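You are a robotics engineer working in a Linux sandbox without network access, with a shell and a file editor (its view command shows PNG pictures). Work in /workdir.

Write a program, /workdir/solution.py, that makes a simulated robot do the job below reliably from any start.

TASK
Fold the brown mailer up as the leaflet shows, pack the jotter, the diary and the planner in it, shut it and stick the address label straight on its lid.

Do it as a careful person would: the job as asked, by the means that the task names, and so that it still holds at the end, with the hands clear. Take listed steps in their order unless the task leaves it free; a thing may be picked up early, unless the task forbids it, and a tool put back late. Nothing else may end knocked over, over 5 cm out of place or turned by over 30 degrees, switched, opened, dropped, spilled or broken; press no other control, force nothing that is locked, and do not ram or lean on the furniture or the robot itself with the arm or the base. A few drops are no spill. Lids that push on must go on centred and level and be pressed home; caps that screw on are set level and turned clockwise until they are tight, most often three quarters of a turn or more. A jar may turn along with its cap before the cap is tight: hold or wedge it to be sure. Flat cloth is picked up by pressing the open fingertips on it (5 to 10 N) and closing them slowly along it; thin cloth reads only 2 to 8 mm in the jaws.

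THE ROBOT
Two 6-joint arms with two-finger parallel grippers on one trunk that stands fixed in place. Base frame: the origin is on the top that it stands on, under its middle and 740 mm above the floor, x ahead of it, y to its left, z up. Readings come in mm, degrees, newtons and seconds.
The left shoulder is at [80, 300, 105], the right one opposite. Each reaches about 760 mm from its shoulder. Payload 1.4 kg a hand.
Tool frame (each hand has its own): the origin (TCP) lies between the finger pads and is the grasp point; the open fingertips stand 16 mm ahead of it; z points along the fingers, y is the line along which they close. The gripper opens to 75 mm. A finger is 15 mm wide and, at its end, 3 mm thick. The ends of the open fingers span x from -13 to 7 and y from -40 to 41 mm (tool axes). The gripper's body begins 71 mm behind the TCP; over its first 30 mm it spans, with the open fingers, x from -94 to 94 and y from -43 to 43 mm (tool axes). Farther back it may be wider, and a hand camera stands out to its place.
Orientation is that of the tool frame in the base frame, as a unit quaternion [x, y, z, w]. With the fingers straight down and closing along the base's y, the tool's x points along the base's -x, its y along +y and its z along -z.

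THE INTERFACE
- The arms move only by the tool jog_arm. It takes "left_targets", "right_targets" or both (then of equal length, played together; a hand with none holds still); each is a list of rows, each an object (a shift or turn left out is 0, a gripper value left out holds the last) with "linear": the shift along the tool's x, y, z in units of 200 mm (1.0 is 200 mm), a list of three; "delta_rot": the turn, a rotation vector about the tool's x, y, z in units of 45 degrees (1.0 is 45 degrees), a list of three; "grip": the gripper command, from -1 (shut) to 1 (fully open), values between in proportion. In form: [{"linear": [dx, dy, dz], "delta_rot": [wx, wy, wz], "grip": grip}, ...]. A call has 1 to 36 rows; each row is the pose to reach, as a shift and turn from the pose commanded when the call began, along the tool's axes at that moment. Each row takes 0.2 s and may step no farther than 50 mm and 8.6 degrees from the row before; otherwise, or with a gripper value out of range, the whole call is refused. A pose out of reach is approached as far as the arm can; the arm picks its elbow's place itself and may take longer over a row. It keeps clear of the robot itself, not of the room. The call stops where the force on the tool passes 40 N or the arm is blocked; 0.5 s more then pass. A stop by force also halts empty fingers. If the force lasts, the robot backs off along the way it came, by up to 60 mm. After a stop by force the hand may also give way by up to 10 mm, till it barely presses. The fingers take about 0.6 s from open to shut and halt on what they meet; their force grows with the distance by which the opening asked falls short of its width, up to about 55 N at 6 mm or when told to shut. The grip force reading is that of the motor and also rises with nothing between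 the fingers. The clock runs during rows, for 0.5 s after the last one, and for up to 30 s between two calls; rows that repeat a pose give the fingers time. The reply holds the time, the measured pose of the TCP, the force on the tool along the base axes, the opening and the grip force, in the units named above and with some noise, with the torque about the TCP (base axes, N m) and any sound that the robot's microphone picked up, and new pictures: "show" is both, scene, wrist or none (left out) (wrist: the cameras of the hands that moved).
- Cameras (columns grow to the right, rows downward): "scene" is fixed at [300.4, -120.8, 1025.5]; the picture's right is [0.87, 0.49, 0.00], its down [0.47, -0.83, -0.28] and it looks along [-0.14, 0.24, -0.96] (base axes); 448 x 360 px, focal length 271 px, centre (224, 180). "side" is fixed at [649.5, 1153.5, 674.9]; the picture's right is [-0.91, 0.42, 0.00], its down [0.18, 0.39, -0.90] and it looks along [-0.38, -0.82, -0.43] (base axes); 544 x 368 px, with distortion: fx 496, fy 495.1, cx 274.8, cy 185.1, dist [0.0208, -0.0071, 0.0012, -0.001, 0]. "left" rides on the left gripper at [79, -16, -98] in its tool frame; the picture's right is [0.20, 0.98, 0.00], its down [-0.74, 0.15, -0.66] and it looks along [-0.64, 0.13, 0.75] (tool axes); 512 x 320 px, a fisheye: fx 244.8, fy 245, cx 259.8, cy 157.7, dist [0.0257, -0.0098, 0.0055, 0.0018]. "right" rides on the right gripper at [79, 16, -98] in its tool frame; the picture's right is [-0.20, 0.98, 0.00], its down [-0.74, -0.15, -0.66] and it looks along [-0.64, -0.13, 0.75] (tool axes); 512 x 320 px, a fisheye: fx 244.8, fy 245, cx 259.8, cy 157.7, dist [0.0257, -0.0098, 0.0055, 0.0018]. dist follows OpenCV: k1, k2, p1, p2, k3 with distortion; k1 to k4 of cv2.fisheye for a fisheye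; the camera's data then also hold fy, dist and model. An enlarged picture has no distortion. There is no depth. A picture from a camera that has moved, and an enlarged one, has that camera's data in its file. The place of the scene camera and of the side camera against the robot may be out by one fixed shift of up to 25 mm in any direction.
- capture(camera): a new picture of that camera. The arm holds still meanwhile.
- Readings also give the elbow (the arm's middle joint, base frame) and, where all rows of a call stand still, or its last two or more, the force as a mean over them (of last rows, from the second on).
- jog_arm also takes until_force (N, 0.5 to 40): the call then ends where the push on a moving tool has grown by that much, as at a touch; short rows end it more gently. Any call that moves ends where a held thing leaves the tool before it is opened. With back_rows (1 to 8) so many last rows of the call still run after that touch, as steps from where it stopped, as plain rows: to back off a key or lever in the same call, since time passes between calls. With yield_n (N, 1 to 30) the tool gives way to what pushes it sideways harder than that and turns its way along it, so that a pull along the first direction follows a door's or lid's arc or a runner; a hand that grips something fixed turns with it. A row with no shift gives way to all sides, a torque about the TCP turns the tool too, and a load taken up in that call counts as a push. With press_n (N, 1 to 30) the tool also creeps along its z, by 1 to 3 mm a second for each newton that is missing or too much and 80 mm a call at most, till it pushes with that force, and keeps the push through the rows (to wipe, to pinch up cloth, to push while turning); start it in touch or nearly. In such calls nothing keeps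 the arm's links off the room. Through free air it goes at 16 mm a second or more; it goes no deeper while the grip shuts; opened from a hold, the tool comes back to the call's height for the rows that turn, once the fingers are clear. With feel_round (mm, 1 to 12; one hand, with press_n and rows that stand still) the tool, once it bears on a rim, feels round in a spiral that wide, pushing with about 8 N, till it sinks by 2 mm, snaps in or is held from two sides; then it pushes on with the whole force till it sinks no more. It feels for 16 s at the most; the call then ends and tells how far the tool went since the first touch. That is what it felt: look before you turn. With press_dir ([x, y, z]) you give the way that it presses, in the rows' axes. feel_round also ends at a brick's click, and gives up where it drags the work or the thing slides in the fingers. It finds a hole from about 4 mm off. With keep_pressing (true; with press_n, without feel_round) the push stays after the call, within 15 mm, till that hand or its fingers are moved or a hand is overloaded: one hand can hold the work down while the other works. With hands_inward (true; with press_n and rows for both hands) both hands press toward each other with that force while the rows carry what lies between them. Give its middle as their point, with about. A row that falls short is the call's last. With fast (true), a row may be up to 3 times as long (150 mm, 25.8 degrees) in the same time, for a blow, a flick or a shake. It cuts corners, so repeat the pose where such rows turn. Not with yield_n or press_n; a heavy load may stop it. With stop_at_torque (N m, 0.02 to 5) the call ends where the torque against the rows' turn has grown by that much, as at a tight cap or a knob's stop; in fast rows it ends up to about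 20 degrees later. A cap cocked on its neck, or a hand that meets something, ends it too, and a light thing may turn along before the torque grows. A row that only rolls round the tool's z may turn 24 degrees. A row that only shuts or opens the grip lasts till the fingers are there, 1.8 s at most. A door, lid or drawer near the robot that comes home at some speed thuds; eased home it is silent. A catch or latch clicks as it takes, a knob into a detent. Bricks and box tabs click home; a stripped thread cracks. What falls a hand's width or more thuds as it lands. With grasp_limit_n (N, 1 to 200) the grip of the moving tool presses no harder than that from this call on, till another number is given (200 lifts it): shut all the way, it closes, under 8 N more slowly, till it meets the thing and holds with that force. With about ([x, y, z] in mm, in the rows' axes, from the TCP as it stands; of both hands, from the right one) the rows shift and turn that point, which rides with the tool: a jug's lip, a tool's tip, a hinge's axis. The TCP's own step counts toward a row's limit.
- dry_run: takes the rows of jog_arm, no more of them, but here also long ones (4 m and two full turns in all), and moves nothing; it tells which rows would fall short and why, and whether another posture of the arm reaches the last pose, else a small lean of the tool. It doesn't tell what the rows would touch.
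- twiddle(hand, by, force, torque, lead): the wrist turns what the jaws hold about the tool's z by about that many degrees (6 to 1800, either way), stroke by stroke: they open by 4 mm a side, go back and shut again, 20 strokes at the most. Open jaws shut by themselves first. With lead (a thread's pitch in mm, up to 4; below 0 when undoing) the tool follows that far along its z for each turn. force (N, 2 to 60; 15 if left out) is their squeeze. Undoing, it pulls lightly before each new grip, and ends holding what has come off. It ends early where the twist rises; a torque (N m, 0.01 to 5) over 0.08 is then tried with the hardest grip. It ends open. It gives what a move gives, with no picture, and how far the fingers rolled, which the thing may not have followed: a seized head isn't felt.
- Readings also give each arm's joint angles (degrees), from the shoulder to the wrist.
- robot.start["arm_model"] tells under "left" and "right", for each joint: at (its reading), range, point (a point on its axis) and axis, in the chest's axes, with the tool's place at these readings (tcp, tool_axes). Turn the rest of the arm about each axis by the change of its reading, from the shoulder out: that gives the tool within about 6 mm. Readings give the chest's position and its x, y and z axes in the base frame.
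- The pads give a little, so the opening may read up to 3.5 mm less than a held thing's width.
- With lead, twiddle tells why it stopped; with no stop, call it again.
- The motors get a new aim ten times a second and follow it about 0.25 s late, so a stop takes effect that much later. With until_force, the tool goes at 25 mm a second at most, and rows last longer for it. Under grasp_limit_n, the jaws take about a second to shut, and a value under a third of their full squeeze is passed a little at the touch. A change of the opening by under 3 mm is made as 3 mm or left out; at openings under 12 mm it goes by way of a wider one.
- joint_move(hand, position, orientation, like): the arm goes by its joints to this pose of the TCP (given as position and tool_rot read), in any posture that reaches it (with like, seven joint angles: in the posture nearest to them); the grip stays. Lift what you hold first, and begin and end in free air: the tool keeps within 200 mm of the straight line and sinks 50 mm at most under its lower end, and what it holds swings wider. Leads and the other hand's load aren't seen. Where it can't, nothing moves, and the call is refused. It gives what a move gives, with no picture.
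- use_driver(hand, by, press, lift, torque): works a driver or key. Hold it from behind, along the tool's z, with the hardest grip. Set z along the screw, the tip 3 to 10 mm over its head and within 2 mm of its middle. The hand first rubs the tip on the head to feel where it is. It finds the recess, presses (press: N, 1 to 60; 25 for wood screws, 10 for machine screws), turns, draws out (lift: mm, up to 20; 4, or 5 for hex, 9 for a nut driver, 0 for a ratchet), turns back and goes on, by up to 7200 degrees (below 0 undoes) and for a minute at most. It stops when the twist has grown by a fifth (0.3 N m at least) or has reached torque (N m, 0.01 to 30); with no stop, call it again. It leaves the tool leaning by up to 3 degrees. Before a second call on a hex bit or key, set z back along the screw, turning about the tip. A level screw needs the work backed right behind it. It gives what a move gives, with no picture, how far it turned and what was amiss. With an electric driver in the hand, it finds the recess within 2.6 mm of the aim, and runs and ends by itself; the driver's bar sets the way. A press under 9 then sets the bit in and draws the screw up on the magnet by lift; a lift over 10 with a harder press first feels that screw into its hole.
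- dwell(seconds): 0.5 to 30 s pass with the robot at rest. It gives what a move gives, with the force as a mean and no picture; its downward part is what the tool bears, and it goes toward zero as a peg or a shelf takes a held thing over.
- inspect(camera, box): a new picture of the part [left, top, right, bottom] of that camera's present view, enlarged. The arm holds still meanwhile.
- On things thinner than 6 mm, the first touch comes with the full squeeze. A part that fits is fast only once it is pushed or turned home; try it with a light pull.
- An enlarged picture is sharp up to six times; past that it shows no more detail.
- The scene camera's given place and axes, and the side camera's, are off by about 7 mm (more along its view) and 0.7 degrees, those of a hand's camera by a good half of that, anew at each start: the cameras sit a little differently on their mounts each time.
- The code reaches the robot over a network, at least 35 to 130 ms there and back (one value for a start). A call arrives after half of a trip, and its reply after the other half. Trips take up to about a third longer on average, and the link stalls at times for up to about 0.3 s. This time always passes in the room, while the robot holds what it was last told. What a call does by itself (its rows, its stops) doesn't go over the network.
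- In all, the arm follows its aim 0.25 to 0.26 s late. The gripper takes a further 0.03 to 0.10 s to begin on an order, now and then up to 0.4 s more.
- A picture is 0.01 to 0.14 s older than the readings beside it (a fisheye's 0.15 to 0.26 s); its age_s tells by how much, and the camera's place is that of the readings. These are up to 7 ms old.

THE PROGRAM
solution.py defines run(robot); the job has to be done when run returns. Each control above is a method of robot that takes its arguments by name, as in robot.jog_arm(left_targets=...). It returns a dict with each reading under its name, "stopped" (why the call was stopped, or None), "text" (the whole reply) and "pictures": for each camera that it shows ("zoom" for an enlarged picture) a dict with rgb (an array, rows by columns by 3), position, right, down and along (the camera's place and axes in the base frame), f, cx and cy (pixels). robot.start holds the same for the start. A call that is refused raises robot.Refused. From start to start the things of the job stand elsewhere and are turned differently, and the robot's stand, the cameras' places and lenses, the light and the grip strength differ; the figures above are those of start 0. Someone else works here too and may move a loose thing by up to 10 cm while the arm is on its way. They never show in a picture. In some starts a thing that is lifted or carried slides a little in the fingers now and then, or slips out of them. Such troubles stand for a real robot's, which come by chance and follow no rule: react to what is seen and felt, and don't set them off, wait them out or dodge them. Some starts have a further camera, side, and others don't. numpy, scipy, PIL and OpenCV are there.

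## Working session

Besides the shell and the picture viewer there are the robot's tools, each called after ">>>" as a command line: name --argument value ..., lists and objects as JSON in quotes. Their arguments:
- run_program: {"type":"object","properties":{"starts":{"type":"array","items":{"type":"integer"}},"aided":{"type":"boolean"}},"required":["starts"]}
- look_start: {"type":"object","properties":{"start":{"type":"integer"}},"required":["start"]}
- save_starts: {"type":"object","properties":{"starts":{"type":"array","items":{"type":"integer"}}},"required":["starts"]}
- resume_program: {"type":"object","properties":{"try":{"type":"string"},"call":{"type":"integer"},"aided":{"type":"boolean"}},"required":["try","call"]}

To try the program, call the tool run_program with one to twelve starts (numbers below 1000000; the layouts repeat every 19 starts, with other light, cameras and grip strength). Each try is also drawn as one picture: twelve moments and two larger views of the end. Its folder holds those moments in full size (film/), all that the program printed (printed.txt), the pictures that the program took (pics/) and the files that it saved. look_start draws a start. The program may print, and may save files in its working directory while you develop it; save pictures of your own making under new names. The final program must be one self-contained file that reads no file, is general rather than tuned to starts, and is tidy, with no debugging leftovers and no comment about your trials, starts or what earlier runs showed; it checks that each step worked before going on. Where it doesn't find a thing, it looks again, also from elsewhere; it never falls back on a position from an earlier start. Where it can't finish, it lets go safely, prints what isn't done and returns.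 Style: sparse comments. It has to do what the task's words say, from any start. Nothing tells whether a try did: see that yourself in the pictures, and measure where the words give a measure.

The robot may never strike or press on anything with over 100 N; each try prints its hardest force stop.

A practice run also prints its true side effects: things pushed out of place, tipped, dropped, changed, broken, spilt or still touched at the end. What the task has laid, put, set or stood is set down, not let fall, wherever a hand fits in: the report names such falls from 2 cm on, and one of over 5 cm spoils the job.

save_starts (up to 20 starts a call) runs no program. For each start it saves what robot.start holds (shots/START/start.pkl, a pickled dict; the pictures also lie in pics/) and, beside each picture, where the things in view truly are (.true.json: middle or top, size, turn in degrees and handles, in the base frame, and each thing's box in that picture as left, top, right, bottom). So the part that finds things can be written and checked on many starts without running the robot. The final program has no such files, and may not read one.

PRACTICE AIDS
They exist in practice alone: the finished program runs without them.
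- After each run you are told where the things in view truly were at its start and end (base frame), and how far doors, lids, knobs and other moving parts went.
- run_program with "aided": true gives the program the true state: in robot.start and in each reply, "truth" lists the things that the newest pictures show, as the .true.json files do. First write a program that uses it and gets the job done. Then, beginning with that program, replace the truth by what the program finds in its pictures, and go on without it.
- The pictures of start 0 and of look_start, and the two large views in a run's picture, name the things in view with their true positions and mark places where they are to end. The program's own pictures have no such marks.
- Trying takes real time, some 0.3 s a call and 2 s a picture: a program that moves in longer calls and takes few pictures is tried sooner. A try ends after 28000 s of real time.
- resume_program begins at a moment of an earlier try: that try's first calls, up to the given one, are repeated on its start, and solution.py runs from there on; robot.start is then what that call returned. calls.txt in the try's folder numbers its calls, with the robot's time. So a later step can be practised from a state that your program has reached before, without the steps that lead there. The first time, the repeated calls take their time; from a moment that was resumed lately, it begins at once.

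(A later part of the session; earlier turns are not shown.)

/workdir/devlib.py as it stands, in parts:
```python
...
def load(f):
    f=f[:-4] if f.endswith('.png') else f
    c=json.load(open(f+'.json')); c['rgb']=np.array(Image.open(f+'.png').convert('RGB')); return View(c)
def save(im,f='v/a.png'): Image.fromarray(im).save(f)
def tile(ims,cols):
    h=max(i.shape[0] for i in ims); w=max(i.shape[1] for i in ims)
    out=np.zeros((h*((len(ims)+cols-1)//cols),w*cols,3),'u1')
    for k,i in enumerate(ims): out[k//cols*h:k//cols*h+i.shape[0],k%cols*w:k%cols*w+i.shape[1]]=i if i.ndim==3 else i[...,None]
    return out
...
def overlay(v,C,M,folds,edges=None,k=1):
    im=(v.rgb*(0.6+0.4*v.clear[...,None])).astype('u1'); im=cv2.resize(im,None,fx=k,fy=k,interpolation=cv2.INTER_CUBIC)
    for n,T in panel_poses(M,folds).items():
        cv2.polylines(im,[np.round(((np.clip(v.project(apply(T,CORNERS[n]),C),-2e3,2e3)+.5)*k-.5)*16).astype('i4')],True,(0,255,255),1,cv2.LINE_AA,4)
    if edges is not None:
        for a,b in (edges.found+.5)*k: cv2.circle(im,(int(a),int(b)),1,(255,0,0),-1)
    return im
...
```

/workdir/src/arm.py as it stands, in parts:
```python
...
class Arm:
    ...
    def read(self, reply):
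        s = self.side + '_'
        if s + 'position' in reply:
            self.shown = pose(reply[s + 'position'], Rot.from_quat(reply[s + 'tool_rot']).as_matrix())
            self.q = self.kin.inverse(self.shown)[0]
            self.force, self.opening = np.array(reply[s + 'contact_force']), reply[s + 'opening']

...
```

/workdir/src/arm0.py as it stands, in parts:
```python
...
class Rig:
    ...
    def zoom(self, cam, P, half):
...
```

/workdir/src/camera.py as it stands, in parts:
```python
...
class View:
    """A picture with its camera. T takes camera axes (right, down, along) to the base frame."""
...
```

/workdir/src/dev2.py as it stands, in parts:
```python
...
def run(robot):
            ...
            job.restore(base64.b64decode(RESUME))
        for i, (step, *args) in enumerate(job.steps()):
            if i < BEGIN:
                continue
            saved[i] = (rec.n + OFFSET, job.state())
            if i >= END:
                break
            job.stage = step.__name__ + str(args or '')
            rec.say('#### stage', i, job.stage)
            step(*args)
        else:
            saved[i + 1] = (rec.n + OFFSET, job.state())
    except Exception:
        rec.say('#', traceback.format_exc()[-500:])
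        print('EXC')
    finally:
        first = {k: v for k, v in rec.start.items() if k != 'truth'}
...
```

```bash
cd /workdir && cat src/kin.py src/solids.py src/mailer.py src/camera.py src/match.py devlib.py lg.sh
```

```text
def spin(axis, radians):
    i, j = (axis + 1) % 3, (axis + 2) % 3
    R = np.zeros(np.shape(radians) + (3, 3))
    R[..., axis, axis] = 1
    R[..., i, i] = R[..., j, j] = np.cos(radians)
    R[..., j, i], R[..., i, j] = np.sin(radians), -np.sin(radians)
    return R


class Kinematics:
    """One arm: a turn, three pitch joints, a side swing and a roll. Poses and angles may be stacked."""

    def __init__(self, model, chest):
        at = np.array(model['at'])[JOINTS]
        self.lo, self.hi = np.array(model['range'])[JOINTS].T
        self.square = vec(0, 0, 90, 90, 90, 0)
        T, points, axes = np.eye(4), [], []
        for j, change in zip(JOINTS, self.square - at):
            point, axis = model['point'][j] + chest, unit(model['axis'][j])
            points.append(apply(T, point))
            axes.append(T[:3, :3] @ axis)
            T = T @ hinge(point, axis, change)
        tcp = apply(T, model['tcp'] + chest)
        self.foot = vec(*points[0][:2], 0)
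        self.sign = np.sign([axes[0][2], axes[4][0], axes[5][2]])
        wrist = vec(points[5][0], points[5][1], points[4][2])
        corners = [complex(p[0] - self.foot[0], p[2]) for p in (*points[1:4], wrist)]
        self.shoulder, self.links = corners[0], np.diff(corners)
        self.wrist = DOWN @ (wrist - tcp)

    def skeleton(self, q):
        """Shoulder, elbow, pitch joint and wrist."""
        d = np.radians(np.asarray(q, float) - self.square)
        steps = self.links * np.exp(-1j * np.cumsum(d[..., 1:4], -1))
        c = self.shoulder + np.cumsum(np.concatenate([0 * steps[..., :1], steps], -1), -1)
        az = self.sign[0] * d[..., :1]
        return self.foot + np.stack([c.real * np.cos(az), c.real * np.sin(az), c.imag], -1)

    def forward(self, q):
        d = np.radians(np.asarray(q, float) - self.square)
        R = (spin(2, self.sign[0] * d[..., 0]) @ spin(1, d[..., 1:4].sum(-1)) @ spin(0, self.sign[1] * d[..., 4])
             @ spin(2, self.sign[2] * d[..., 5]) @ DOWN)
        T = np.zeros(d.shape[:-1] + (4, 4))
        T[..., :3, :3], T[..., :3, 3], T[..., 3, 3] = R, self.skeleton(q)[..., 3, :] - R @ self.wrist, 1
        return T

    def inverse(self, T):
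        """Joint angles, and what is left of the arm's stretch."""
        T = np.asarray(T)
        w = T[..., :3, 3] + T[..., :3, :3] @ self.wrist - self.foot
        az = np.arctan2(w[..., 1], w[..., 0])
        R = T[..., :3, :3] @ DOWN
        c, s = np.cos(az)[..., None], np.sin(az)[..., None]
        x, y, z = c * R[..., 0, :] + s * R[..., 1, :], c * R[..., 1, :] - s * R[..., 0, :], R[..., 2, :]
        pitch, swing, roll = np.arctan2(x[..., 2], z[..., 2]), -np.arcsin(np.clip(y[..., 2], -1, 1)), np.arctan2(y[..., 0], y[..., 1])
        span = np.hypot(w[..., 0], w[..., 1]) + 1j * w[..., 2] - self.links[2] * np.exp(-1j * pitch) - self.shoulder
        a, b, reach = *np.abs(self.links[:2]), np.abs(span)
        upper = np.angle(span) + np.arccos(np.clip((a * a + reach ** 2 - b * b) / (2 * a * reach), -1, 1))
        fore = np.angle(span - a * np.exp(1j * upper))
        first, second = np.angle(self.links[0]) - upper, np.angle(self.links[1]) - fore
        d = np.stack([self.sign[0] * az, first, second - first, pitch - second, self.sign[1] * swing, self.sign[2] * roll], -1)
        return self.square + np.degrees(d), (a + b - 6 - reach) / 2
def hand_balls(side, opening):
    """The hand as balls (x, y, z, radius) in tool axes."""
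    finger = np.array([(-2, 2, 10, 7), (-6, 3, -3, 10), (-8, 5, -20, 13), (-28, 6, -24, 12), (-10, 10, -42, 16),
                       (-38, 10, -44, 16), (-66, 11, -52, 14)], float) + (0, opening / 2, 0, 0)
    half, s = max(31, opening / 2 + 17), -1 if side == 'left' else 1
    body = [(x, y, -72, 18) for x in (-78, -44, -10) for y in np.linspace(-half, half, 4)]
    rest = [(-44, 0, -100, 33), (-44, 0, -135, 34), (-44, 0, -166, 36),
            (15, 5 * s, -116, 10), (50, 11 * s, -112, 10), (86, 17 * s, -105, 19)]
    return np.vstack([finger, finger * (1, -1, 1, 1), body, rest])


def moved(T, balls):
    centres = balls[:, :3] @ np.swapaxes(T[..., :3, :3], -1, -2) + T[..., None, :3, 3]
    return np.concatenate([centres, np.broadcast_to(balls[:, 3:], centres.shape[:-1] + (1,))], -1)


def link_balls(kin, q):
    """The arm as sixteen balls; the last is the motor that stands out from the wrist."""
    p, t = kin.skeleton(q), np.linspace(0, 1, 8)[:, None]
    across = np.cross(EZ, p[..., :1, :] - kin.foot) / kin.shoulder.real
    centres = [p[..., i, None, :] + u * (p[..., i + 1, None, :] - p[..., i, None, :]) for i, u in ((0, t[2:]), (1, t[1:]), (2, t[3::4]))]
    centres = np.concatenate(centres + [p[..., 3:, :] + 0.65 * np.cross(p[..., 3:, :] - p[..., 2:3, :], across)], -2)
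    return np.concatenate([centres, np.full(centres.shape[:-1] + (1,), 40.0)], -1)


def ball_gap(a, b):
    a, b = a[..., :, None, :], b[..., None, :, :]
    d = np.linalg.norm(a[..., :3] - b[..., :3], axis=-1) - a[..., 3] - b[..., 3]
    return d.min((-1, -2))


def prism(T, outline, low, high):
    """The planes of a convex outline, raised from low to high in the frame T: twelve sides, then two faces."""
    hull = cv2.convexHull(np.array(outline, np.float32))[:, 0].astype(float)
    hull, sides = np.resize(hull, (12, 2)), np.resize(np.roll(hull, -1, 0) - hull, (12, 2))
    flat = sides[:, ::-1] * (1, -1) / np.linalg.norm(sides, axis=1)[:, None]
    normals = np.vstack([np.c_[flat, np.zeros(12)], EZ, -EZ]) @ T[:3, :3].T
    return np.c_[normals, np.r_[(flat * hull).sum(1), high, -low] + normals @ T[:3, 3]]


def block(T, x, y, low, high):
    return prism(T, [(x[0], y[0]), (x[1], y[0]), (x[1], y[1]), (x[0], y[1])], low, high)


def post(p, r, high):
    return prism(pose((*p[:2], 0)), [(r * math.cos(a), r * math.sin(a)) for a in np.arange(8) * math.pi / 4], 0, high)


def solid_gaps(solids, balls):
    """The clearance between the balls and each solid."""
    planes = np.asarray(solids, np.float32).transpose(1, 0, 2)
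    points = balls[..., :3].astype(np.float32)
    d = [points @ p[:, :3].T - p[:, 3] for p in planes]
    side, face = np.maximum.reduce(d[:12]), np.maximum(d[12], d[13])
    depth = np.hypot(np.maximum(side, 0), np.maximum(face, 0)) + np.minimum(np.maximum(side, face), 0)
    return (depth - balls[..., 3:]).min(-2)
CARD = 3.0
BROWN = vec(0.16, 0.22)


def mirrored(half):
    return half + [(x, -y) for x, y in half[::-1]]


def mailer_panels():
    """Each panel: its parent, its crease (a point, and the axis that folds it in) and its outline on the flat blank."""
    notch = [(124 - 11 * math.cos(a), 11 * math.sin(a)) for a in np.radians([15, 45, 70, 90])]
    round_end = [(-275 - 22 * math.sin(a), 60.3 + 22 * math.cos(a)) for a in np.radians([90, 68, 45, 22, 0])]
    wing = [(-126.5, 87.5), (-128, 96), (-132, 105), (-139, 114.5), (-149, 124), (-162, 134.5), (-176, 143),
            (-212, 143), (-232, 87.5)]
    ear = [(62, 95), (122, 95), (119.5, 125), (105.5, 149.5), (65.5, 149.5), (62, 146)]
    inner = [(56.2, 169.8), (53.3, 233), (42, 233), (41, 235.7), (22, 235.7), (21, 233)]
    inner += [(-x, y) for x, y in inner[::-1]]
    panels = {
        'base': (None, None, None, mirrored([(-59, 98), (59, 98)])),
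        'front': ('base', (59, 0), -EY, mirrored(notch + [(124, 95), (59, 95)])),
        'back': ('base', (-59, 0), EY, mirrored([(-124, 95), (-59, 95)])),
        'lid': ('back', (-124, 0), EY, mirrored([(-239, 87.5), (-124, 87.5)])),
        'tuck': ('lid', (-239, 0), EY, mirrored(round_end + [(-239, 82.3)])),
    }
    for s, tag in ((1, '+'), (-1, '-')):
        for name, parent, y, outline in (
                ('front ear', 'front', 95, ear),
                ('back ear', 'back', 95, [(-x, y) for x, y in ear]),
                ('wing', 'lid', 87.5, wing),
                ('outer', 'base', 98, [(-60.5, 98), (60.5, 98), (60.5, 163.3), (-60.5, 163.3)]),
                ('top', 'outer' + tag, 163.3, [(-56.5, 163.3), (56.5, 163.3), (56.5, 169.8), (-56.5, 169.8)]),
                ('inner', 'top' + tag, 169.8, inner)):
            panels[name + tag] = (parent, (0, s * y), s * EX, [(u, s * v) for u, v in outline])
    return panels


PANELS = mailer_panels()


def panel_poses(M, folds):
    """Where each panel's flat coordinates lie, for the mailer's pose M and the creases' angles."""
    out = {}
    for name, (parent, point, axis, _) in PANELS.items():
        out[name] = M if parent is None else out[parent] @ hinge(vec(*point, CARD / 2), axis, folds.get(name, 0.0))
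    return out


def inside(outline, P):
    """Which of the points lie within the outline."""
    hit = np.zeros(P.shape[:-1], bool)
    for (x0, y0), (x1, y1) in zip(outline, outline[1:] + outline[:1]):
        if y0 != y1:
            hit ^= ((y0 > P[..., 1]) != (y1 > P[..., 1])) & (P[..., 0] < x0 + (P[..., 1] - y0) * (x1 - x0) / (y1 - y0))
    return hit


def rim(name, spacing):
    """Points along a panel's outline, with outward normals."""
    outline = np.array(PANELS[name][3], float)
    after = np.roll(outline, -1, 0)
    turn = np.sign(np.sum(outline[:, 0] * after[:, 1] - outline[:, 1] * after[:, 0]))
    points, normals = [], []
    for a, b in zip(outline, after):
        length = np.linalg.norm(b - a)
        n = max(1, round(length / spacing))
        for t in (np.arange(n) + 0.5) / n:
            points.append([*(a + t * (b - a)), 0])
            normals.append(turn * vec(b[1] - a[1], a[0] - b[0], 0) / length)
    return np.array(points), np.array(normals)


def cut_edges(name):
    """The part of a panel's rim that is cut, not creased."""
    points, normals = rim(name, 5)
    cut = np.ones(len(points), bool)
    for other, (parent, _, axis, outline) in PANELS.items():
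        if name == parent or other == PANELS[name][0]:
            cut &= ~inside(outline, points + normals)
    return points, normals, cut


RIMS = {name: cut_edges(name) for name in PANELS}
CORNERS = {name: np.array([(*p, CARD / 2) for p in stepped_outline]) for name, stepped_outline in
           ((name, [a + t * (b - a) for a, b in zip(np.array(p[3], float), np.roll(p[3], -1, 0))
                    for t in np.arange(0, 1, 1 / math.ceil(np.linalg.norm(b - a) / 30))]) for name, p in PANELS.items())}


def crease_frame(M, folds, name):
    """On the crease: x leads from the parent out into the unfolded panel, y is the way it folds, z runs along."""
    parent, point, axis, _ = PANELS[name]
    return panel_poses(M, folds)[parent] @ pose((*point, CARD / 2), np.column_stack([np.cross(EZ, axis), EZ, axis]))
def log_colour(rgb):
    """Red over green, green over blue, and brightness, all as logarithms."""
    f = np.log(cv2.GaussianBlur(np.asarray(rgb, np.float32), (0, 0), 0.8) + 8)
    return np.dstack([f[..., 0] - f[..., 1], f[..., 1] - f[..., 2], f[..., 1]])


def colour_cast(rgb):
    tints = log_colour(rgb)[..., :2].reshape(-1, 2)
    grey = np.zeros(2)
    for reach in (0.16, 0.1, 0.06):
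        grey = np.median(tints[np.linalg.norm(tints - grey, axis=1) < reach], 0)
    return grey


class View:
    """A picture with its camera. T takes camera axes (right, down, along) to the base frame."""

    def __init__(self, pic, grey=(0, 0)):
        self.rgb = np.asarray(pic['rgb'])
        axes = np.column_stack([pic['right'], pic['down'], pic['along']])
        self.T = self.given = pose(pic['position'], Rot.from_matrix(axes).as_matrix())
        self.f = vec(pic['f'], pic.get('fy', pic['f']))
        self.c = vec(pic['cx'], pic['cy']) - 0.5
        self.model, self.dist = pic.get('model'), pic.get('dist')
        colour = log_colour(self.rgb)
        self.tint, self.light = colour[..., :2] - np.float32(grey), np.ascontiguousarray(colour[..., 2])
        self.brown = self.tint @ np.float32(BROWN / (BROWN @ BROWN))
        astray = np.abs(self.tint @ np.float32(unit(BROWN[::-1] * (1, -1))))
        self.card = np.clip(np.minimum((self.brown - 0.35) / 0.35, (0.11 - astray) / 0.04), 0, 1)
        self.clear = (self.rgb.max(2) > 14).astype(np.float32)

    def project(self, P, T=None):
        p = apply(inv(self.T if T is None else T), P)
        x, y, z = p[..., 0], p[..., 1], p[..., 2]
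        if self.model == 'fisheye':
            r = np.hypot(x, y) + 1e-9
            a = np.minimum(np.arctan2(r, z), 1.6)
            k = a * (1 + sum(d * a ** (2 * i + 2) for i, d in enumerate(self.dist))) / r
            u, v = k * x, k * y
        else:
            u, v = x / np.maximum(z, 1), y / np.maximum(z, 1)
        return np.stack([u, v], -1) * self.f + self.c

    def sample(self, image, uv):
        uv = np.clip(uv, -1e4, 1e4).astype(np.float32)
        flat = uv.reshape(-1, uv.shape[-2], 2)
        return cv2.remap(image, flat[..., 0], flat[..., 1], cv2.INTER_LINEAR).reshape(uv.shape[:-1] + image.shape[2:])

    def hide(self, balls):
        """Marks what lies behind the balls as not seen."""
        turn = np.linspace(0, 2 * math.pi, 12, endpoint=False)[:, None]
        for *centre, r in balls:
            ray = centre - self.T[:3, 3]
            if ray @ self.T[:3, 2] > r:
                a = unit(np.cross(ray, self.T[:3, 0]))
                ring = centre + r * (np.cos(turn) * a + np.sin(turn) * np.cross(unit(ray), a))
                cv2.fillConvexPoly(self.clear, np.clip(self.project(ring), -5e3, 5e3).round().astype(np.int32), 0)
BOOK = vec(54, 85, 16)
BOOK_BALLS = np.array([(x, y, 8, 12) for x in (-17, 17) for y in (-32, 0, 32)], float)
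COVERS = {'jotter': (-0.35, 0.32), 'diary': (0.36, 0.30), 'planner': (0.35, -0.23)}
SPINE = (0.1, -0.4)
LABEL = (-40, 40, -29, 29)
FEEDER = (-103, 14, -59, 59)


def match(view, image, plane, inner, outer, reach, yaws, step, holes):
    """The pose in the plane at which the image is highest in the inner rectangle over the rest of the outer ones."""
    def grid(half):
        t = np.arange(-math.ceil(half / step), math.ceil(half / step) + 1) * float(step)
        return np.stack([*np.meshgrid(t, t, indexing='ij'), np.zeros((len(t), len(t)))], -1)

    def cover(P, x0, x1, y0, y1):
        depth = np.minimum(np.minimum(P[..., 0] - x0, x1 - P[..., 0]), np.minimum(P[..., 1] - y0, y1 - P[..., 1]))
        return np.clip(depth / step + 0.5, 0, 1).astype(np.float32)

    def mean(mask):
        visible = cv2.matchTemplate(seen, mask, cv2.TM_CCORR)
        return cv2.matchTemplate(values, mask, cv2.TM_CCORR) / np.maximum(visible, 1), visible / mask.sum()

    near, places = grid(1.3 * np.abs(outer).max()), grid(reach)
    uv = view.project(apply(plane, grid(near.max() + places.max())))
    seen = view.sample(view.clear, uv)
    values = cv2.morphologyEx(view.sample(np.float32(image), uv), cv2.MORPH_CLOSE, np.ones((int(holes / step) | 1,) * 2)) * seen
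    best = -9, None
    for yaw in yaws:
        P = near @ rot(EZ, yaw)
        mask = cover(P, *inner)
        (high, a), (low, b) = mean(mask), mean(np.max([cover(P, *r) for r in outer], 0) - mask)
        score = np.where((a > 0.65) & (b > 0.4), high - low, -9)
        at = np.unravel_index(score.argmax(), score.shape)
        if score[at] > best[0]:
            best = score[at], plane @ flat_pose(*places[at][:2], yaw)
    return best


def likeness(view, tint):
    along = view.tint @ np.float32(unit(tint))
    across = np.abs(view.tint @ np.float32(unit(tint)[::-1] * (1, -1)))
    return np.clip(np.minimum((along - 0.18) / 0.12, (0.45 * along - across) / 0.05), 0, 1)


def spot_book(view, name, near, reach, least, others=()):
    """The book's pose within reach of the given one, or None."""
    cover = likeness(view, COVERS[name])
    if name == 'diary':
        cover *= np.clip((view.tint[..., 0] - 0.24) / 0.08, 0, 1)
    spine, top = 0.7 * likeness(view, SPINE), pose((0, 0, 13))
    for T in others:
        corners = view.project(apply(T @ top, [(-30, -46, 0), (30, -46, 0), (30, 46, 0), (-30, 46, 0)]))
        cv2.fillConvexPoly(spine, np.clip(corners, -5e3, 5e3).astype(np.int32), 0)
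    image = np.maximum(cover, spine)
    T = near @ top
    for reach, yaws, step in ((reach, range(0, 180, 10), 4), (8, range(-10, 11, 2), 1.5)):
        score, T = match(view, image, T, (-27, 27, -43, 43), [(-35, 35, -51, 51)], reach, yaws, step, 30)
        spot_book.score = score
        if score < 0.3:
            return None
    return T @ inv(top) if score > least else None


def spot_label(view, near, reach, turn, outer, contrast):
    """The white label, on its feeder or on whatever else is darker."""
    T = near
    for reach, yaws, step in ((reach, range(-turn, turn + 1, 6), 4), (8, range(-6, 7), 1)):
        score, T = match(view, view.light, T, LABEL, outer + [(-46, 46, -35, 35)], reach, yaws, step, 10)
        spot_label.score = score
        if score < contrast:
            return None
        outer = []
    return T
import json,pickle,glob,sys,os
from PIL import Image
for _f in ("base","kin","model","solids","mailer","camera","fit","match","arm","eyes","job","dev","dev2"): exec(open(f'/workdir/src/{_f}.py').read())
def load(f):
    f=f[:-4] if f.endswith('.png') else f
    c=json.load(open(f+'.json')); c['rgb']=np.array(Image.open(f+'.png').convert('RGB')); return View(c)
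def save(im,f='v/a.png'): Image.fromarray(im).save(f)
def tile(ims,cols):
    h=max(i.shape[0] for i in ims); w=max(i.shape[1] for i in ims)
    out=np.zeros((h*((len(ims)+cols-1)//cols),w*cols,3),'u1')
    for k,i in enumerate(ims): out[k//cols*h:k//cols*h+i.shape[0],k%cols*w:k%cols*w+i.shape[1]]=i if i.ndim==3 else i[...,None]
    return out
def truth0(i):
    T={}
    for f in glob.glob(f'/workdir/shots/{i}/pics/*.true.json'):
        for t in json.load(open(f))['things']: T.setdefault(t['name'],t)
    return T
def true_M(i):
    T=truth0(i); c=np.array(T['brown mailer']['centre'][:2]); return pose((*c,0),rot(EZ,T['brown mailer']['yaw']-90))
np.set_printoptions(precision=1,suppress=True,linewidth=200)
def overlay(v,C,M,folds,edges=None,k=1):
    im=(v.rgb*(0.6+0.4*v.clear[...,None])).astype('u1'); im=cv2.resize(im,None,fx=k,fy=k,interpolation=cv2.INTER_CUBIC)
    for n,T in panel_poses(M,folds).items():
        cv2.polylines(im,[np.round(((np.clip(v.project(apply(T,CORNERS[n]),C),-2e3,2e3)+.5)*k-.5)*16).astype('i4')],True,(0,255,255),1,cv2.LINE_AA,4)
    if edges is not None:
        for a,b in (edges.found+.5)*k: cv2.circle(im,(int(a),int(b)),1,(255,0,0),-1)
    return im
def job_at(run, stage):
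    """A job restored from a checkpoint, with no robot."""
    d=sorted(glob.glob(f'/workdir/runs/{run}*'))[-1]; saved,first,shots=pickle.load(open(d+'/ck.pkl','rb'))
    for p in first['pictures'].values(): p['rgb']=cv2.imdecode(p['rgb'],1)
    class R: start=first; say=print
    j=DevJob(R()); j.restore(saved[stage][1]); j.shots=shots; j.dir=d
    return j
def why(j, arm, G, opening=None, skip=()):
    """margin, and the nearest things"""
    q,m=arm.solve(G); b=arm.balls(q,opening); S=j.solids()
    names=['pole','polefoot','rear','tall','table','low','feeder']+list(j.books)+list(PANELS)
    g=dict(zip(names,solid_gaps(S,b))); g['own']=ball_gap(b[:-16],j.columns[arm.side]); g['other']=ball_gap(b,arm.other.balls())
    return round(float(m)), [(k,round(float(v))) for k,v in sorted(g.items(),key=lambda t:t[1]) if k not in skip][:4]

def part(b): return ['tip','fin','fin','wedge','fin2','wedge','wedge'][b%7] if b<14 else 'body%d'%((b-14)//4) if b<26 else ['m1','m2','m3','stalk','stalk','cam'][b-26] if b<32 else 'up' if b<38 else 'fore' if b<45 else ['link3','wrist','swing'][b-45]
def pairs(a,b,n=4):
    d=np.linalg.norm(a[:,None,:3]-b[None,:,:3],axis=-1)-a[:,None,3]-b[None,:,3]; out={}
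    for k in np.argsort(d.ravel())[:200]:
        i,j=np.unravel_index(k,d.shape); out.setdefault((part(i),part(j)),round(d[i,j]))
    return list(out.items())[:n]
def read_balls(j,arm,r):
    arm.read(r); return np.vstack([moved(arm.shown,hand_balls(arm.side,arm.opening)),link_balls(arm.kin,arm.q)])
#!/bin/bash
# lg.sh [run] [from-stage] ; A=1 shows all calls
cd /workdir; for d in $(ls -d runs/${1:-$(ls runs | sort -V | tail -1 | cut -c1-3)}*); do echo $d; sed -n "/stage ${2:-[0-9]*} /,\$p" $d/log.txt | grep -v "^\[[0-9]*\] [${A:-lr}] " | sed -E "s/look [0-9]+ was.* is /look /; s/[fb]e\+=-[0-9]+ //g; s/(fe|be|o)[+-]=(89|90) ?//g; s/hand out of re//; s/the arm would meet/MEET/; s/([0-9]\.[0-9][0-9])[0-9]+/\1/g" | cut -c1-${W:-200} | head -${N:-70}; done
```

```bash
cd /workdir && for d in runs/074* runs/073* runs/06[5-9]*; do echo $d; ls -la --time-style=full-iso $d | awk '{print $7,$9,$5}' | sed 's/\.[0-9]* / /' | tr '\n' ';'; echo; ls -la --time-style=full-iso $d/pics | awk '{print $7}' | cut -c1-8 | sort | sed -n '2p;$p' | tr '\n' ' '; echo; done 2>/dev/null | head -40; tail -3 runs/074_start15/calls.txt; cat runs/074_start15/printed.txt | tail -5
```

```text
runs/074_start15
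  ;19:20:05 . 4096;18:48:20 .. 4096;00:00:00 calls.txt 10538;19:19:15 ck.pkl 1841163;19:20:05 film 4096;00:00:00 film.png 1305682;19:19:15 log.pkl 2729861;19:19:15 log.txt 38000;19:08:09 pics 12288;19:19:15 printed.txt 4;18:48:20 solution.py 82158;
00:00:00 19:20:05 
runs/074_start8
  ;18:51:02 . 4096;18:48:20 .. 4096;00:00:00 calls.txt 2704;18:50:51 ck.pkl 198731;18:51:02 film 4096;00:00:00 film.png 1374385;18:50:51 log.pkl 716363;18:50:51 log.txt 8675;18:50:44 pics 4096;18:50:51 printed.txt 4;18:48:18 solution.py 82158;
00:00:00 18:51:02 
runs/073_start13
  ;18:46:39 . 4096;18:48:20 .. 4096;00:00:00 calls.txt 4141;18:46:18 ck.pkl 471166;18:46:39 film 4096;00:00:00 film.png 964013;18:46:18 log.pkl 134965;18:46:18 log.txt 2381;18:46:18 pics 4096;18:45:30 printed.txt 0;18:45:30 solution.py 394192;
00:00:00 18:46:39 
runs/065_start13
  ;17:53:45 . 4096;18:48:20 .. 4096;00:00:00 calls.txt 5477;17:53:24 ck.pkl 1200862;17:53:45 film 4096;00:00:00 film.png 1364108;17:53:24 log.pkl 1457739;17:53:24 log.txt 20027;17:53:22 pics 4096;17:53:24 printed.txt 4;17:43:06 solution.py 81576;
00:00:00 17:53:45 
runs/065_start15
  ;17:48:22 . 4096;18:48:20 .. 4096;00:00:00 calls.txt 2624;17:48:10 ck.pkl 418062;17:48:22 film 4096;00:00:00 film.png 1365829;17:48:10 log.pkl 725403;17:48:10 log.txt 8491;17:47:30 pics 4096;17:48:10 printed.txt 4;17:43:07 solution.py 81576;
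00:00:00 17:48:22 
runs/065_start8
  ;17:50:53 . 4096;18:48:20 .. 4096;00:00:00 calls.txt 3896;17:50:31 ck.pkl 593329;17:50:53 film 4096;00:00:00 film.png 1333161;17:50:31 log.pkl 1063570;17:50:31 log.txt 13114;17:50:22 pics 4096;17:50:31 printed.txt 4;17:43:06 solution.py 81576;
00:00:00 17:50:53 
runs/066_start13
  ;18:02:38 . 4096;18:48:20 .. 4096;00:00:00 calls.txt 4201;18:02:20 ck.pkl 428856;18:02:38 film 4096;00:00:00 film.png 1361028;18:02:20 log.pkl 160431;18:02:20 log.txt 3212;18:02:11 pics 4096;18:02:20 printed.txt 4;17:55:45 solution.py 392770;
00:00:00 18:02:38 
runs/067_start13
  ;18:08:37 . 4096;18:48:20 .. 4096;00:00:00 calls.txt 4261;18:08:16 ck.pkl 492291;18:08:37 film 4096;00:00:00 film.png 966074;18:08:16 log.pkl 168124;18:08:16 log.txt 2921;18:08:16 pics 4096;18:07:12 printed.txt 0;18:07:12 solution.py 394385;
00:00:00 18:08:37 
runs/068_start13
  ;18:19:05 . 4096;18:48:20 .. 4096;00:00:00 calls.txt 4061;18:18:47 ck.pkl 711378;18:19:05 film 4096;00:00:00 film.png 1363769;18:18:47 log.pkl 511077;18:18:47 log.txt 7890;18:18:38 pics 4096;18:18:47 printed.txt 4;18:11:26 solution.py 392476;
00:00:00 18:19:05 
runs/069_start13
  ;18:24:54 . 4096;18:48:20 .. 4096;00:00:00 calls.txt 4101;18:24:34 ck.pkl 429282;18:24:54 film 4096;00:00:00 film.png 1360618;18:24:34 log.pkl 117351;18:24:34 log.txt 2076;18:24:34 pics 4096;18:20:30 printed.txt 0;18:20:30 solution.py 394870;
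00:00:00 18:24:54 
526 1459.4 s jog_arm
527 1460.6 s jog_arm
528 1461.7 s jog_arm
EXC
```

```bash
cd /workdir && grep "stage" runs/074_start15/log.txt | tr '\n' ' ' | sed 's/#### stage//g'; echo; python3 - <<'E'
import pickle
L=pickle.load(open('/workdir/runs/074_start15/log.pkl','rb'))
saved,_,shots=pickle.load(open('/workdir/runs/074_start15/ck.pkl','rb'))
ks=sorted(saved)
for a,b in zip(ks,ks[1:]):
    print(a, round(L[saved[b][0]][2]['clock']-L[saved[a][0]][2]['clock']), end='; ')
import collections
print(collections.Counter(l[0] for l in L), len(shots))
E
ls runs/074_start15/pics | wc -l; ls runs/074_start15/pics | head -8
```

```text
[0]  0 survey [40]  1 clear_table [76]  2 slide_blank [103]  3 raise_front [113]  4 set_front [122]  5 raise_back [142]  6 hold_for[-1] [149]  7 fold_ear[-1, 'back'] [159]  8 fold_ear[-1, 'front'] [168]  9 raise_flap[-1] [176]  10 right_back[-1] [190]  11 roll_side[-1] [204]  12 hold_for[1] [214]  13 fold_ear[1, 'back'] [224]  14 fold_ear[1, 'front'] [233]  15 raise_flap[1] [241]  16 right_back[1] [253]  17 roll_side[1] [266]  18 set_for_packing [277]  19 pack['jotter', 0] [291]  20 pack['diary', 1] [307]  21 pack['planner', 2] [401]  22 fold_tuck [424]  23 fold_wing[1] [451]  24 fold_wing[-1] [472]  25 set_for_closing [478]  26 shut [500]  27 turn_box [507]  28 pick_label [515]  29 lay_label 
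236
000_left.json
000_left.png
000_right.json
000_right.png
000_scene.json
000_scene.png
000_side.json
000_side.pngTraceback (most recent call last):
  File "<stdin>", line 6, in <module>
KeyError: 'clock'
```

```bash
cd /workdir
python3 - <<'E'
import pickle,glob,os,json
for d in sorted(glob.glob('/workdir/runs/*/ck.pkl')):
    d=os.path.dirname(d)
    try: saved,_,shots=pickle.load(open(d+'/ck.pkl','rb'))
    except Exception as e: print(d,e); continue
    z=sorted(glob.glob(d+'/pics/*zoom.png'))
    if shots: print(os.path.basename(d), len(shots), len(z), shots[0]['stage'], shots[-1]['stage'], shots[0]['n'], [os.path.basename(x)[:4] for x in z[:3]])
E
ls runs/074_start15/pics | grep png | sed -n '20,50p' | tr '\n' ' '; cat runs/074_start15/pics/$(ls runs/074_start15/pics | grep zoom.json | head -1)
```

```text
027_start1 5 5 slide_blank slide_blank 81 ['100_', '109_', '117_']
028_start1 10 10 slide_blank slide_blank 81 ['102_', '109_', '116_']
029_start1 14 14 slide_blank slide_blank 81 ['103_', '109_', '116_']
030_start1 7 7 slide_blank raise_back 81 ['103_', '109_', '120_']
031_start1 3 3 set_front raise_back 116 ['146_', '158_', '160_']
032_start1 4 4 set_front hold_for[-1] 116 ['147_', '159_', '173_']
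033_start1 17 17 raise_back raise_back 126 ['160_', '172_', '174_']
034_start1 8 8 set_front fold_ear[-1, 'front'] 116 ['147_', '159_', '173_']
035_start1 4 5 roll_side[-1] roll_side[-1] 182 ['211_', '223_', '227_']
036_start1 11 11 raise_back roll_side[-1] 126 ['160_', '175_', '182_']
037_start1 10 10 raise_back roll_side[-1] 126 ['161_', '176_', '183_']
038_start1 6 6 set_front fold_ear[-1, 'back'] 116 ['147_', '159_', '175_']
039_start1 8 9 fold_ear[-1, 'front'] roll_side[-1] 163 ['201_', '202_', '208_']
040_start1 9 10 right_back[-1] roll_side[-1] 170 ['210_', '211_', '217_']
041_start1 10 10 fold_ear[-1, 'back'] right_back[-1] 155 ['193_', '198_', '203_']
042_start1 8 9 right_back[-1] roll_side[-1] 183 ['223_', '225_', '229_']
043_start1 2 3 hold_for[1] hold_for[1] 211 ['255_', '256_', '265_']
044_start1 2 3 hold_for[1] fold_ear[1, 'back'] 211 ['256_', '257_', '268_']
045_start1 17 18 hold_for[1] roll_side[1] 211 ['256_', '257_', '270_']
046_start1 11 12 pack['jotter', 0] fold_wing[1] 282 ['328_', '334_', '349_']
047_start1 19 20 fold_wing[1] shut 364 ['417_', '422_', '432_']
048_start1 3 4 set_for_packing pack['diary', 1] 279 ['329_', '331_', '341_']
049_start1 3 4 set_for_packing pack['diary', 1] 279 ['329_', '331_', '342_']
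050_start1 28 28 pack['jotter', 0] shut 290 ['343_', '357_', '373_']
051_start1 21 21 fold_tuck shut 334 ['391_', '401_', '408_']
052_start1 21 21 fold_tuck shut 334 ['392_', '401_', '408_']
055_start1 4 9 turn_box lay 428 ['491_', '493_', '498_']
057_start1 3 4 turn_box lay_label 428 ['491_', '493_', '498_']
059_start8 16 22 slide_blank slide_blank 134 ['003_', '056_', '057_']
061_start13 4 8 slide_blank slide_blank 82 ['003_', '058_', '059_']
061_start2 7 11 slide_blank slide_blank 88 ['003_', '057_', '058_']
062_start13 25 29 slide_blank hold_for[1] 83 ['003_', '057_', '058_']
065_start13 42 46 slide_blank set_for_packing 80 ['003_', '055_', '056_']
065_start15 9 13 slide_blank raise_back 78 ['003_', '053_', '054_']
065_start8 17 21 slide_blank raise_flap[-1] 93 ['003_', '060_', '061_']
066_start13 9 9 roll_side[-1] hold_for[1] 190 ['223_', '229_', '232_']
067_start13 12 12 roll_side[-1] roll_side[-1] 190 ['224_', '233_', '235_']
068_start13 21 21 raise_back hold_for[1] 117 ['142_', '160_', '167_']
069_start13 9 9 roll_side[-1] roll_side[-1] 192 ['228_', '235_', '237_']
070_start13 9 9 roll_side[-1] roll_side[-1] 190 ['224_', '231_', '233_']
071_start13 34 34 raise_back roll_side[1] 117 ['143_', '158_', '165_']
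072_start13 11 11 roll_side[1] roll_side[1] 254 ['295_', '301_', '303_']
073_start13 11 11 roll_side[-1] roll_side[-1] 190 ['224_', '231_', '233_']
074_start15 71 76 slide_blank lay_label 78 ['003_', '054_', '055_']
043_right.png 046_right.png 049_right.png 053_scene.png 054_zoom.png 055_zoom.png 056_zoom.png 058_right.png 071_right.png 083_right.png 098_zoom.png 104_zoom.png 110_zoom.png 121_zoom.png 127_zoom.png 142_zoom.png 154_zoom.png 168_zoom.png 176_zoom.png 184_zoom.png 189_zoom.png 194_zoom.png 195_zoom.png 199_zoom.png 204_zoom.png 206_zoom.png 212_zoom.png 215_zoom.png 218_zoom.png 220_zoom.png 224_zoom.png {"position": [324.7, -59.3, 1081.2], "right": [0.9454, 0.3259, 0.0], "down": [0.3149, -0.9133, -0.2584], "along": [-0.0842, 0.2443, -0.966], "f": 672.5, "cx": 262.8, "cy": 248.6, "age_s": 0.095}
```

```bash
cd /workdir && grep "look\|stage" runs/074_start15/log.txt | sed -E 's/^\[[0-9]+\] #+ //; s/[fb]e\+=-[0-9]+ //g; s/(fe|be|o)[+-]=(8[6-9]|9[0-9]) ?//g; s/(tk|i)[+-]=[0-9]+ ?//g' | cut -c1-150
```

```text
stage 0 survey
stage 1 clear_table
stage 2 slide_blank
look 78 was (229,315,0) -19 t0,0 is (229,315,0) -18 t0,-0 
look 83 was (229,315,0) -18 t0,-0 is (260,236,1) -24 t0,0 
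look 88 was (260,236,1) -24 t0,0 is (295,165,0) -28 t-0,0 
look 97 was (295,165,0) -28 t-0,0 is (309,166,0) -22 t-0,0 
look 102 was (309,166,0) -22 t-0,0 is (290,154,0) -23 t0,0 
stage 3 raise_front
stage 4 set_front
look 115 was (290,154,0) -23 t0,0 is (292,159,0) -23 t0,0 f=65
stage 5 raise_back
look 125 was (352,150,75) 0 t-20,-6 is (353,149,71) -0 t-20,-7 o+=4 f=83 fe-=-14
look 137 was (288,118,30) -12 t0,31 is (282,132,32) -8 t-0,33 f=87 b=148 fe-=-7 o-=6 be-=-26 l=-5
stage 6 hold_for[-1]
look 144 was (280,120,0) -12 t0,0 is (269,127,0) -4 t-0,0 f=87 fe-=-10
stage 7 fold_ear[-1, 'back']
look 151 was (275,145,0) 5 t0,0 is (274,143,0) 5 t0,-0 f=86 b=85 fe-=-10 l=-5
look 156 was (274,143,0) 5 t0,-0 is (275,143,0) 5 t0,0 f=86 b=69 be-=161 l=-5
look 160 was (275,143,0) 5 t0,0 is (275,143,0) 5 t0,0 f=86 b=69 fe-=-10 l=-5
stage 8 fold_ear[-1, 'front']
look 161 was (275,143,0) 5 t0,0 is (275,143,0) 5 t0,0 f=86 b=69 fe-=-10 l=-5
look 165 was (275,143,0) 5 t0,0 is (274,143,0) 5 t-0,0 f=86 b=69 fe-=165 
look 169 was (274,143,0) 5 t-0,0 is (274,143,0) 5 t0,0 f=86 b=69 
stage 9 raise_flap[-1]
look 171 was (275,149,45) 5 t-11,-0 is (277,149,35) 5 t-10,-8 o+=4 f=78 b=69 
look 177 was (275,145,0) 5 t0,0 is (278,145,1) 5 t-1,-0 f=78 b=69 o-=48
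stage 10 right_back[-1]
look 179 was (275,145,0) 5 t0,0 is (275,145,0) 6 t-0,-0 f=78 b=70 o-=48
look 182 was (275,145,0) 6 t-0,-0 is (275,145,3) 5 t0,3 f=81 b=92 o-=48 l=2 w-=11
look 184 was (275,145,3) 5 t0,3 is (275,145,0) 5 t-0,-0 f=78 b=88 o-=47 l=-3
look 188 was (265,155,0) -35 t0,0 is (265,154,0) -34 t0,-0 f=78 b=87 l=-3
stage 11 roll_side[-1]
look 192 was (265,154,0) -34 t0,0 is (264,155,0) -34 t-0,0 f=90 b=84 l=-4
look 205 was (264,155,0) -34 t-0,0 is (266,158,0) -35 t-0,-0 f=90 b=88 t-=80 l=-4
stage 12 hold_for[1]
look 206 was (266,158,0) -35 t-0,-0 is (266,158,0) -35 t-0,-0 f=90 b=88 t-=80 l=-4
stage 13 fold_ear[1, 'back']
look 216 was (275,160,0) 168 t0,0 is (273,160,3) 168 t-0,3 f=89 b=88 t-=80 l=-5
look 221 was (273,160,3) 168 t-0,3 is (273,160,3) 168 t-0,2 be+=166 f=89 b=89 t-=80 l=-5
look 225 was (273,160,3) 168 t-0,2 is (273,159,3) 168 t-0,2 f=89 b=90 t-=80 l=-5
stage 14 fold_ear[1, 'front']
look 226 was (273,159,3) 168 t-0,2 is (273,159,3) 168 t-0,2 f=89 b=90 t-=80 l=-5
look 230 was (273,159,3) 168 t-0,2 is (274,160,3) 168 t-0,3 fe+=164 be+=100 f=89 b=89 t-=80 
look 234 was (274,160,3) 168 t-0,3 is (273,159,2) 168 t0,2 f=89 b=90 t-=80 
stage 15 raise_flap[1]
look 236 was (275,163,24) -178 t14,-0 is (275,167,24) -178 t13,0 f=89 b=90 t-=80 
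look 242 was (275,160,0) -178 t0,0 is (276,164,0) -177 t0,0 o+=45 f=89 b=89 t-=80 
stage 16 right_back[1]
look 244 was (275,150,0) 170 t0,0 is (273,146,1) 169 t0,0 o+=45 f=89 b=90 t-=80 l=-5
look 247 was (273,146,1) 169 t0,0 is (271,145,2) 168 t1,2 o+=45 be+=100 f=90 b=91 t-=80 w+=7
look 249 was (271,145,2) 168 t1,2 is (271,145,2) 168 t1,2 o+=45 f=90 b=91 t-=80 l=-3
look 251 was (271,145,2) 168 t1,2 is (271,146,0) 168 t-0,-0 o+=44 f=90 b=91 t-=80 l=-4
stage 17 roll_side[1]
look 255 was (271,146,0) 168 t0,0 is (270,146,0) 168 t0,0 o+=44 f=90 b=91 t-=80 l=-4
look 267 was (270,146,0) 168 t0,0 is (271,147,0) 169 t0,-0 t+=82 f=90 b=91 t-=80 l=-4
stage 18 set_for_packing
look 269 was (271,147,0) 169 t0,-0 is (271,147,0) 169 t-0,-0 f=90 b=91 t-=80 l=-4
stage 19 pack['jotter', 0]
look 279 was (275,80,0) -155 t0,0 is (274,78,-0) -156 t0,-0 t+=82 f=90 b=91 l=-4
stage 20 pack['diary', 1]
look 294 was (274,78,-0) -156 t0,-0 is (274,82,0) -160 t-0,0 t+=82 f=89 b=90 l=-7
stage 21 pack['planner', 2]
look 310 was (274,82,0) -160 t-0,0 is (275,82,0) -161 t-0,-0 t+=82 f=89 b=89 l=-7
look 325 was (275,82,0) -161 t-0,-0 is (275,82,0) -161 t0,-0 t+=82 f=89 b=89 l=-7
look 342 was (275,82,0) -161 t0,-0 is (275,82,0) -161 t0,-0 t+=82 f=89 b=89 l=-7
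look 358 was (275,82,0) -161 t0,-0 is (275,82,0) -161 t0,-0 t+=82 f=89 b=89 l=-7
look 374 was (275,82,0) -161 t0,-0 is (275,82,0) -161 t0,-0 t+=82 f=89 b=89 l=-7
look 389 was (275,82,0) -161 t0,-0 is (275,82,0) -161 t0,-0 t+=82 f=89 b=89 l=-7
stage 22 fold_tuck
look 404 was (275,82,0) -161 t0,-0 is (275,82,0) -161 t-0,-0 t+=82 f=89 b=89 l=-7
look 415 was (275,150,0) 152 t0,0 is (272,151,0) 152 t0,-0 f=89 b=90 t-=80 l=-6
look 421 was (272,151,0) 152 t0,-0 is (279,150,0) 153 t-0,-0 t+=82 f=88 b=87 t-=80 l=-13 tk=127
stage 23 fold_wing[1]
look 431 was (279,150,0) 153 t-0,-0 is (279,149,0) 153 t-0,-0 f=89 b=90 t-=80 l=-3 tk=76
look 439 was (280,140,0) 135 t0,0 is (280,142,0) 136 t-0,0 t+=82 f=88 b=90 t-=80 
look 445 was (280,142,0) 136 t-0,0 is (279,142,1) 136 t0,2 t+=82 f=90 b=91 t-=83 l=2 w+=51
look 448 was (279,142,1) 136 t0,2 is (280,142,0) 136 t0,-0 t+=82 f=88 b=91 l=-3 tk=86 w+=172
look 452 was (280,142,0) 136 t0,-0 is (280,142,0) 136 t-0,-0 t+=82 f=88 b=91 t-=80 l=-4 w+=104
stage 24 fold_wing[-1]
look 460 was (275,145,0) 10 t0,0 is (276,148,0) 9 t0,-0 t+=82 f=89 b=91 t-=80 
look 466 was (276,148,0) 9 t0,-0 is (276,148,2) 9 t0,3 t+=85 f=91 b=91 t-=80 l=5 w-=46
look 469 was (276,148,2) 9 t0,3 is (276,149,0) 9 t0,-0 f=89 b=90 t-=80 l=-3 w-=172 tk=76
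look 473 was (276,149,0) 9 t0,-0 is (275,149,0) 9 t-0,-0 t+=82 f=89 b=90 t-=80 w-=104
stage 25 set_for_closing
stage 26 shut
look 480 was (292,150,0) 25 t0,0 is (284,148,0) 23 t-0,-0 t+=82 f=89 b=90 t-=80 l=-3
look 485 was (284,148,0) 23 t-0,-0 is (284,148,0) 23 t0,0 t+=82 b=90 t-=80 l=-3 w-=104 tk=76 w+=103
look 487 was (284,148,0) 23 t0,0 is (284,148,0) 23 t-0,0 t+=82 f=89 b=91 t-=80 l=12 w-=103 tk=111 w+=103
look 490 was (284,148,0) 23 t-0,0 is (282,147,0) 23 t-0,0 t+=82 f=90 b=91 t-=80 l=67 w-=103 tk=115 w+=103
look 492 was (282,147,0) 23 t-0,0 is (280,146,0) 23 t-0,-0 t+=82 f=90 b=91 t-=80 l=78 w-=103 tk=113 w+=103
look 494 was (280,146,0) 23 t-0,-0 is (279,146,0) 23 t-0,-0 t+=82 f=89 b=91 l=91 w-=103 tk=88 w+=103
look 497 was (279,146,0) 23 t-0,-0 is (279,145,0) 23 t-0,0 t+=82 f=89 b=91 l=91 w-=103 tk=88 w+=103
look 499 was (279,145,0) 23 t-0,0 is (279,145,0) 23 t-0,-0 t+=82 f=89 b=91 t-=80 l=91 w-=103 tk=88 w+=103
look 501 was (279,145,0) 23 t-0,-0 is (279,145,0) 23 t-0,-0 t+=82 f=89 b=91 t-=80 l=91 w-=103 tk=88 w+=103
stage 27 turn_box
look 503 was (279,145,0) 23 t-0,-0 is (279,145,0) 23 t-0,-0 t+=82 f=89 b=91 t-=80 l=91 w-=103 tk=88 w+=103
look 508 was (226,99,0) 59 t0,0 is (228,99,0) 60 t0,0 t+=82 f=90 b=91 l=91 tk=88 w+=103
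stage 28 pick_label
stage 29 lay_label
look 517 was (228,99,0) 60 t0,0 is (228,99,1) 60 t0,0 b=91 t-=80 l=91 w-=103
```

```bash
cd /workdir && cat > lookset.py <<'E'
# builds the list of looks with truth: lookset(runs) -> dicts with view
def lookset(*runs):
    out=[]
    for run in runs:
      for d in sorted(glob.glob(f'/workdir/runs/{run}*')):
        if not os.path.exists(d+'/ck.pkl'): continue
        saved,_,shots=pickle.load(open(d+'/ck.pkl','rb')); L=pickle.load(open(d+'/log.pkl','rb'))
        off=saved[min(saved)][0]
        zs=[(z,json.load(open(z[:-4]+'.json'))) for z in sorted(glob.glob(d+'/pics/*zoom.png'),key=lambda z:int(os.path.basename(z).split('_')[0]))]
        calls=[i for i,l in enumerate(L) if l[0]=='inspect']; zs=zs[len(zs)-len(calls):]
        for s in shots:
            i=s['n']-off-1
            if i not in calls: continue
            z,c=zs[calls.index(i)]
            if abs(c['cx']-L[i][2]['pictures']['zoom']['cx'])>.2: print('mismatch',d,s['n']); continue
            out.append({**s,'file':z,'run':os.path.basename(d)})
    return out
def view_of(s):
    c=json.load(open(s['file'][:-4]+'.json')); c['rgb']=np.array(Image.open(s['file']).convert('RGB')); v=View(c,s['grey']); v.T=s['T']
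    v.clear=np.unpackbits(s['clear'])[:v.card.size].reshape(v.card.shape).astype('f4'); return v
E
python3 - <<'E'
exec(open('/workdir/devlib.py').read()); exec(open('/workdir/lookset.py').read())
S=lookset('074_start15'); print(len(S))
pick=[s for s in S if s['n'] in (125,144,151,171,192,216,279,415,439,480,503,517)]
ims=[]
for s in pick:
    v=view_of(s); print(s['n'],v.rgb.shape,v.f[0],end='; ')
    im=overlay(v,v.T,s['M'],s['folds']); ims.append(cv2.resize(im,(480,int(480*im.shape[0]/im.shape[1]))))
save(tile(ims,4))
E
```

```text
71
125 (360, 448, 3) 785.5; 144 (360, 448, 3) 765.3; 151 (360, 448, 3) 740.9; 171 (360, 448, 3) 724.6; 192 (360, 448, 3) 994.4; 216 (360, 448, 3) 934.8; 279 (360, 448, 3) 1011.5; 415 (360, 448, 3) 1224.5; 439 (360, 448, 3) 1354.7; 480 (360, 448, 3) 1335.4; 503 (360, 448, 3) 1418.6; 517 (360, 448, 3) 1307.0; 
```

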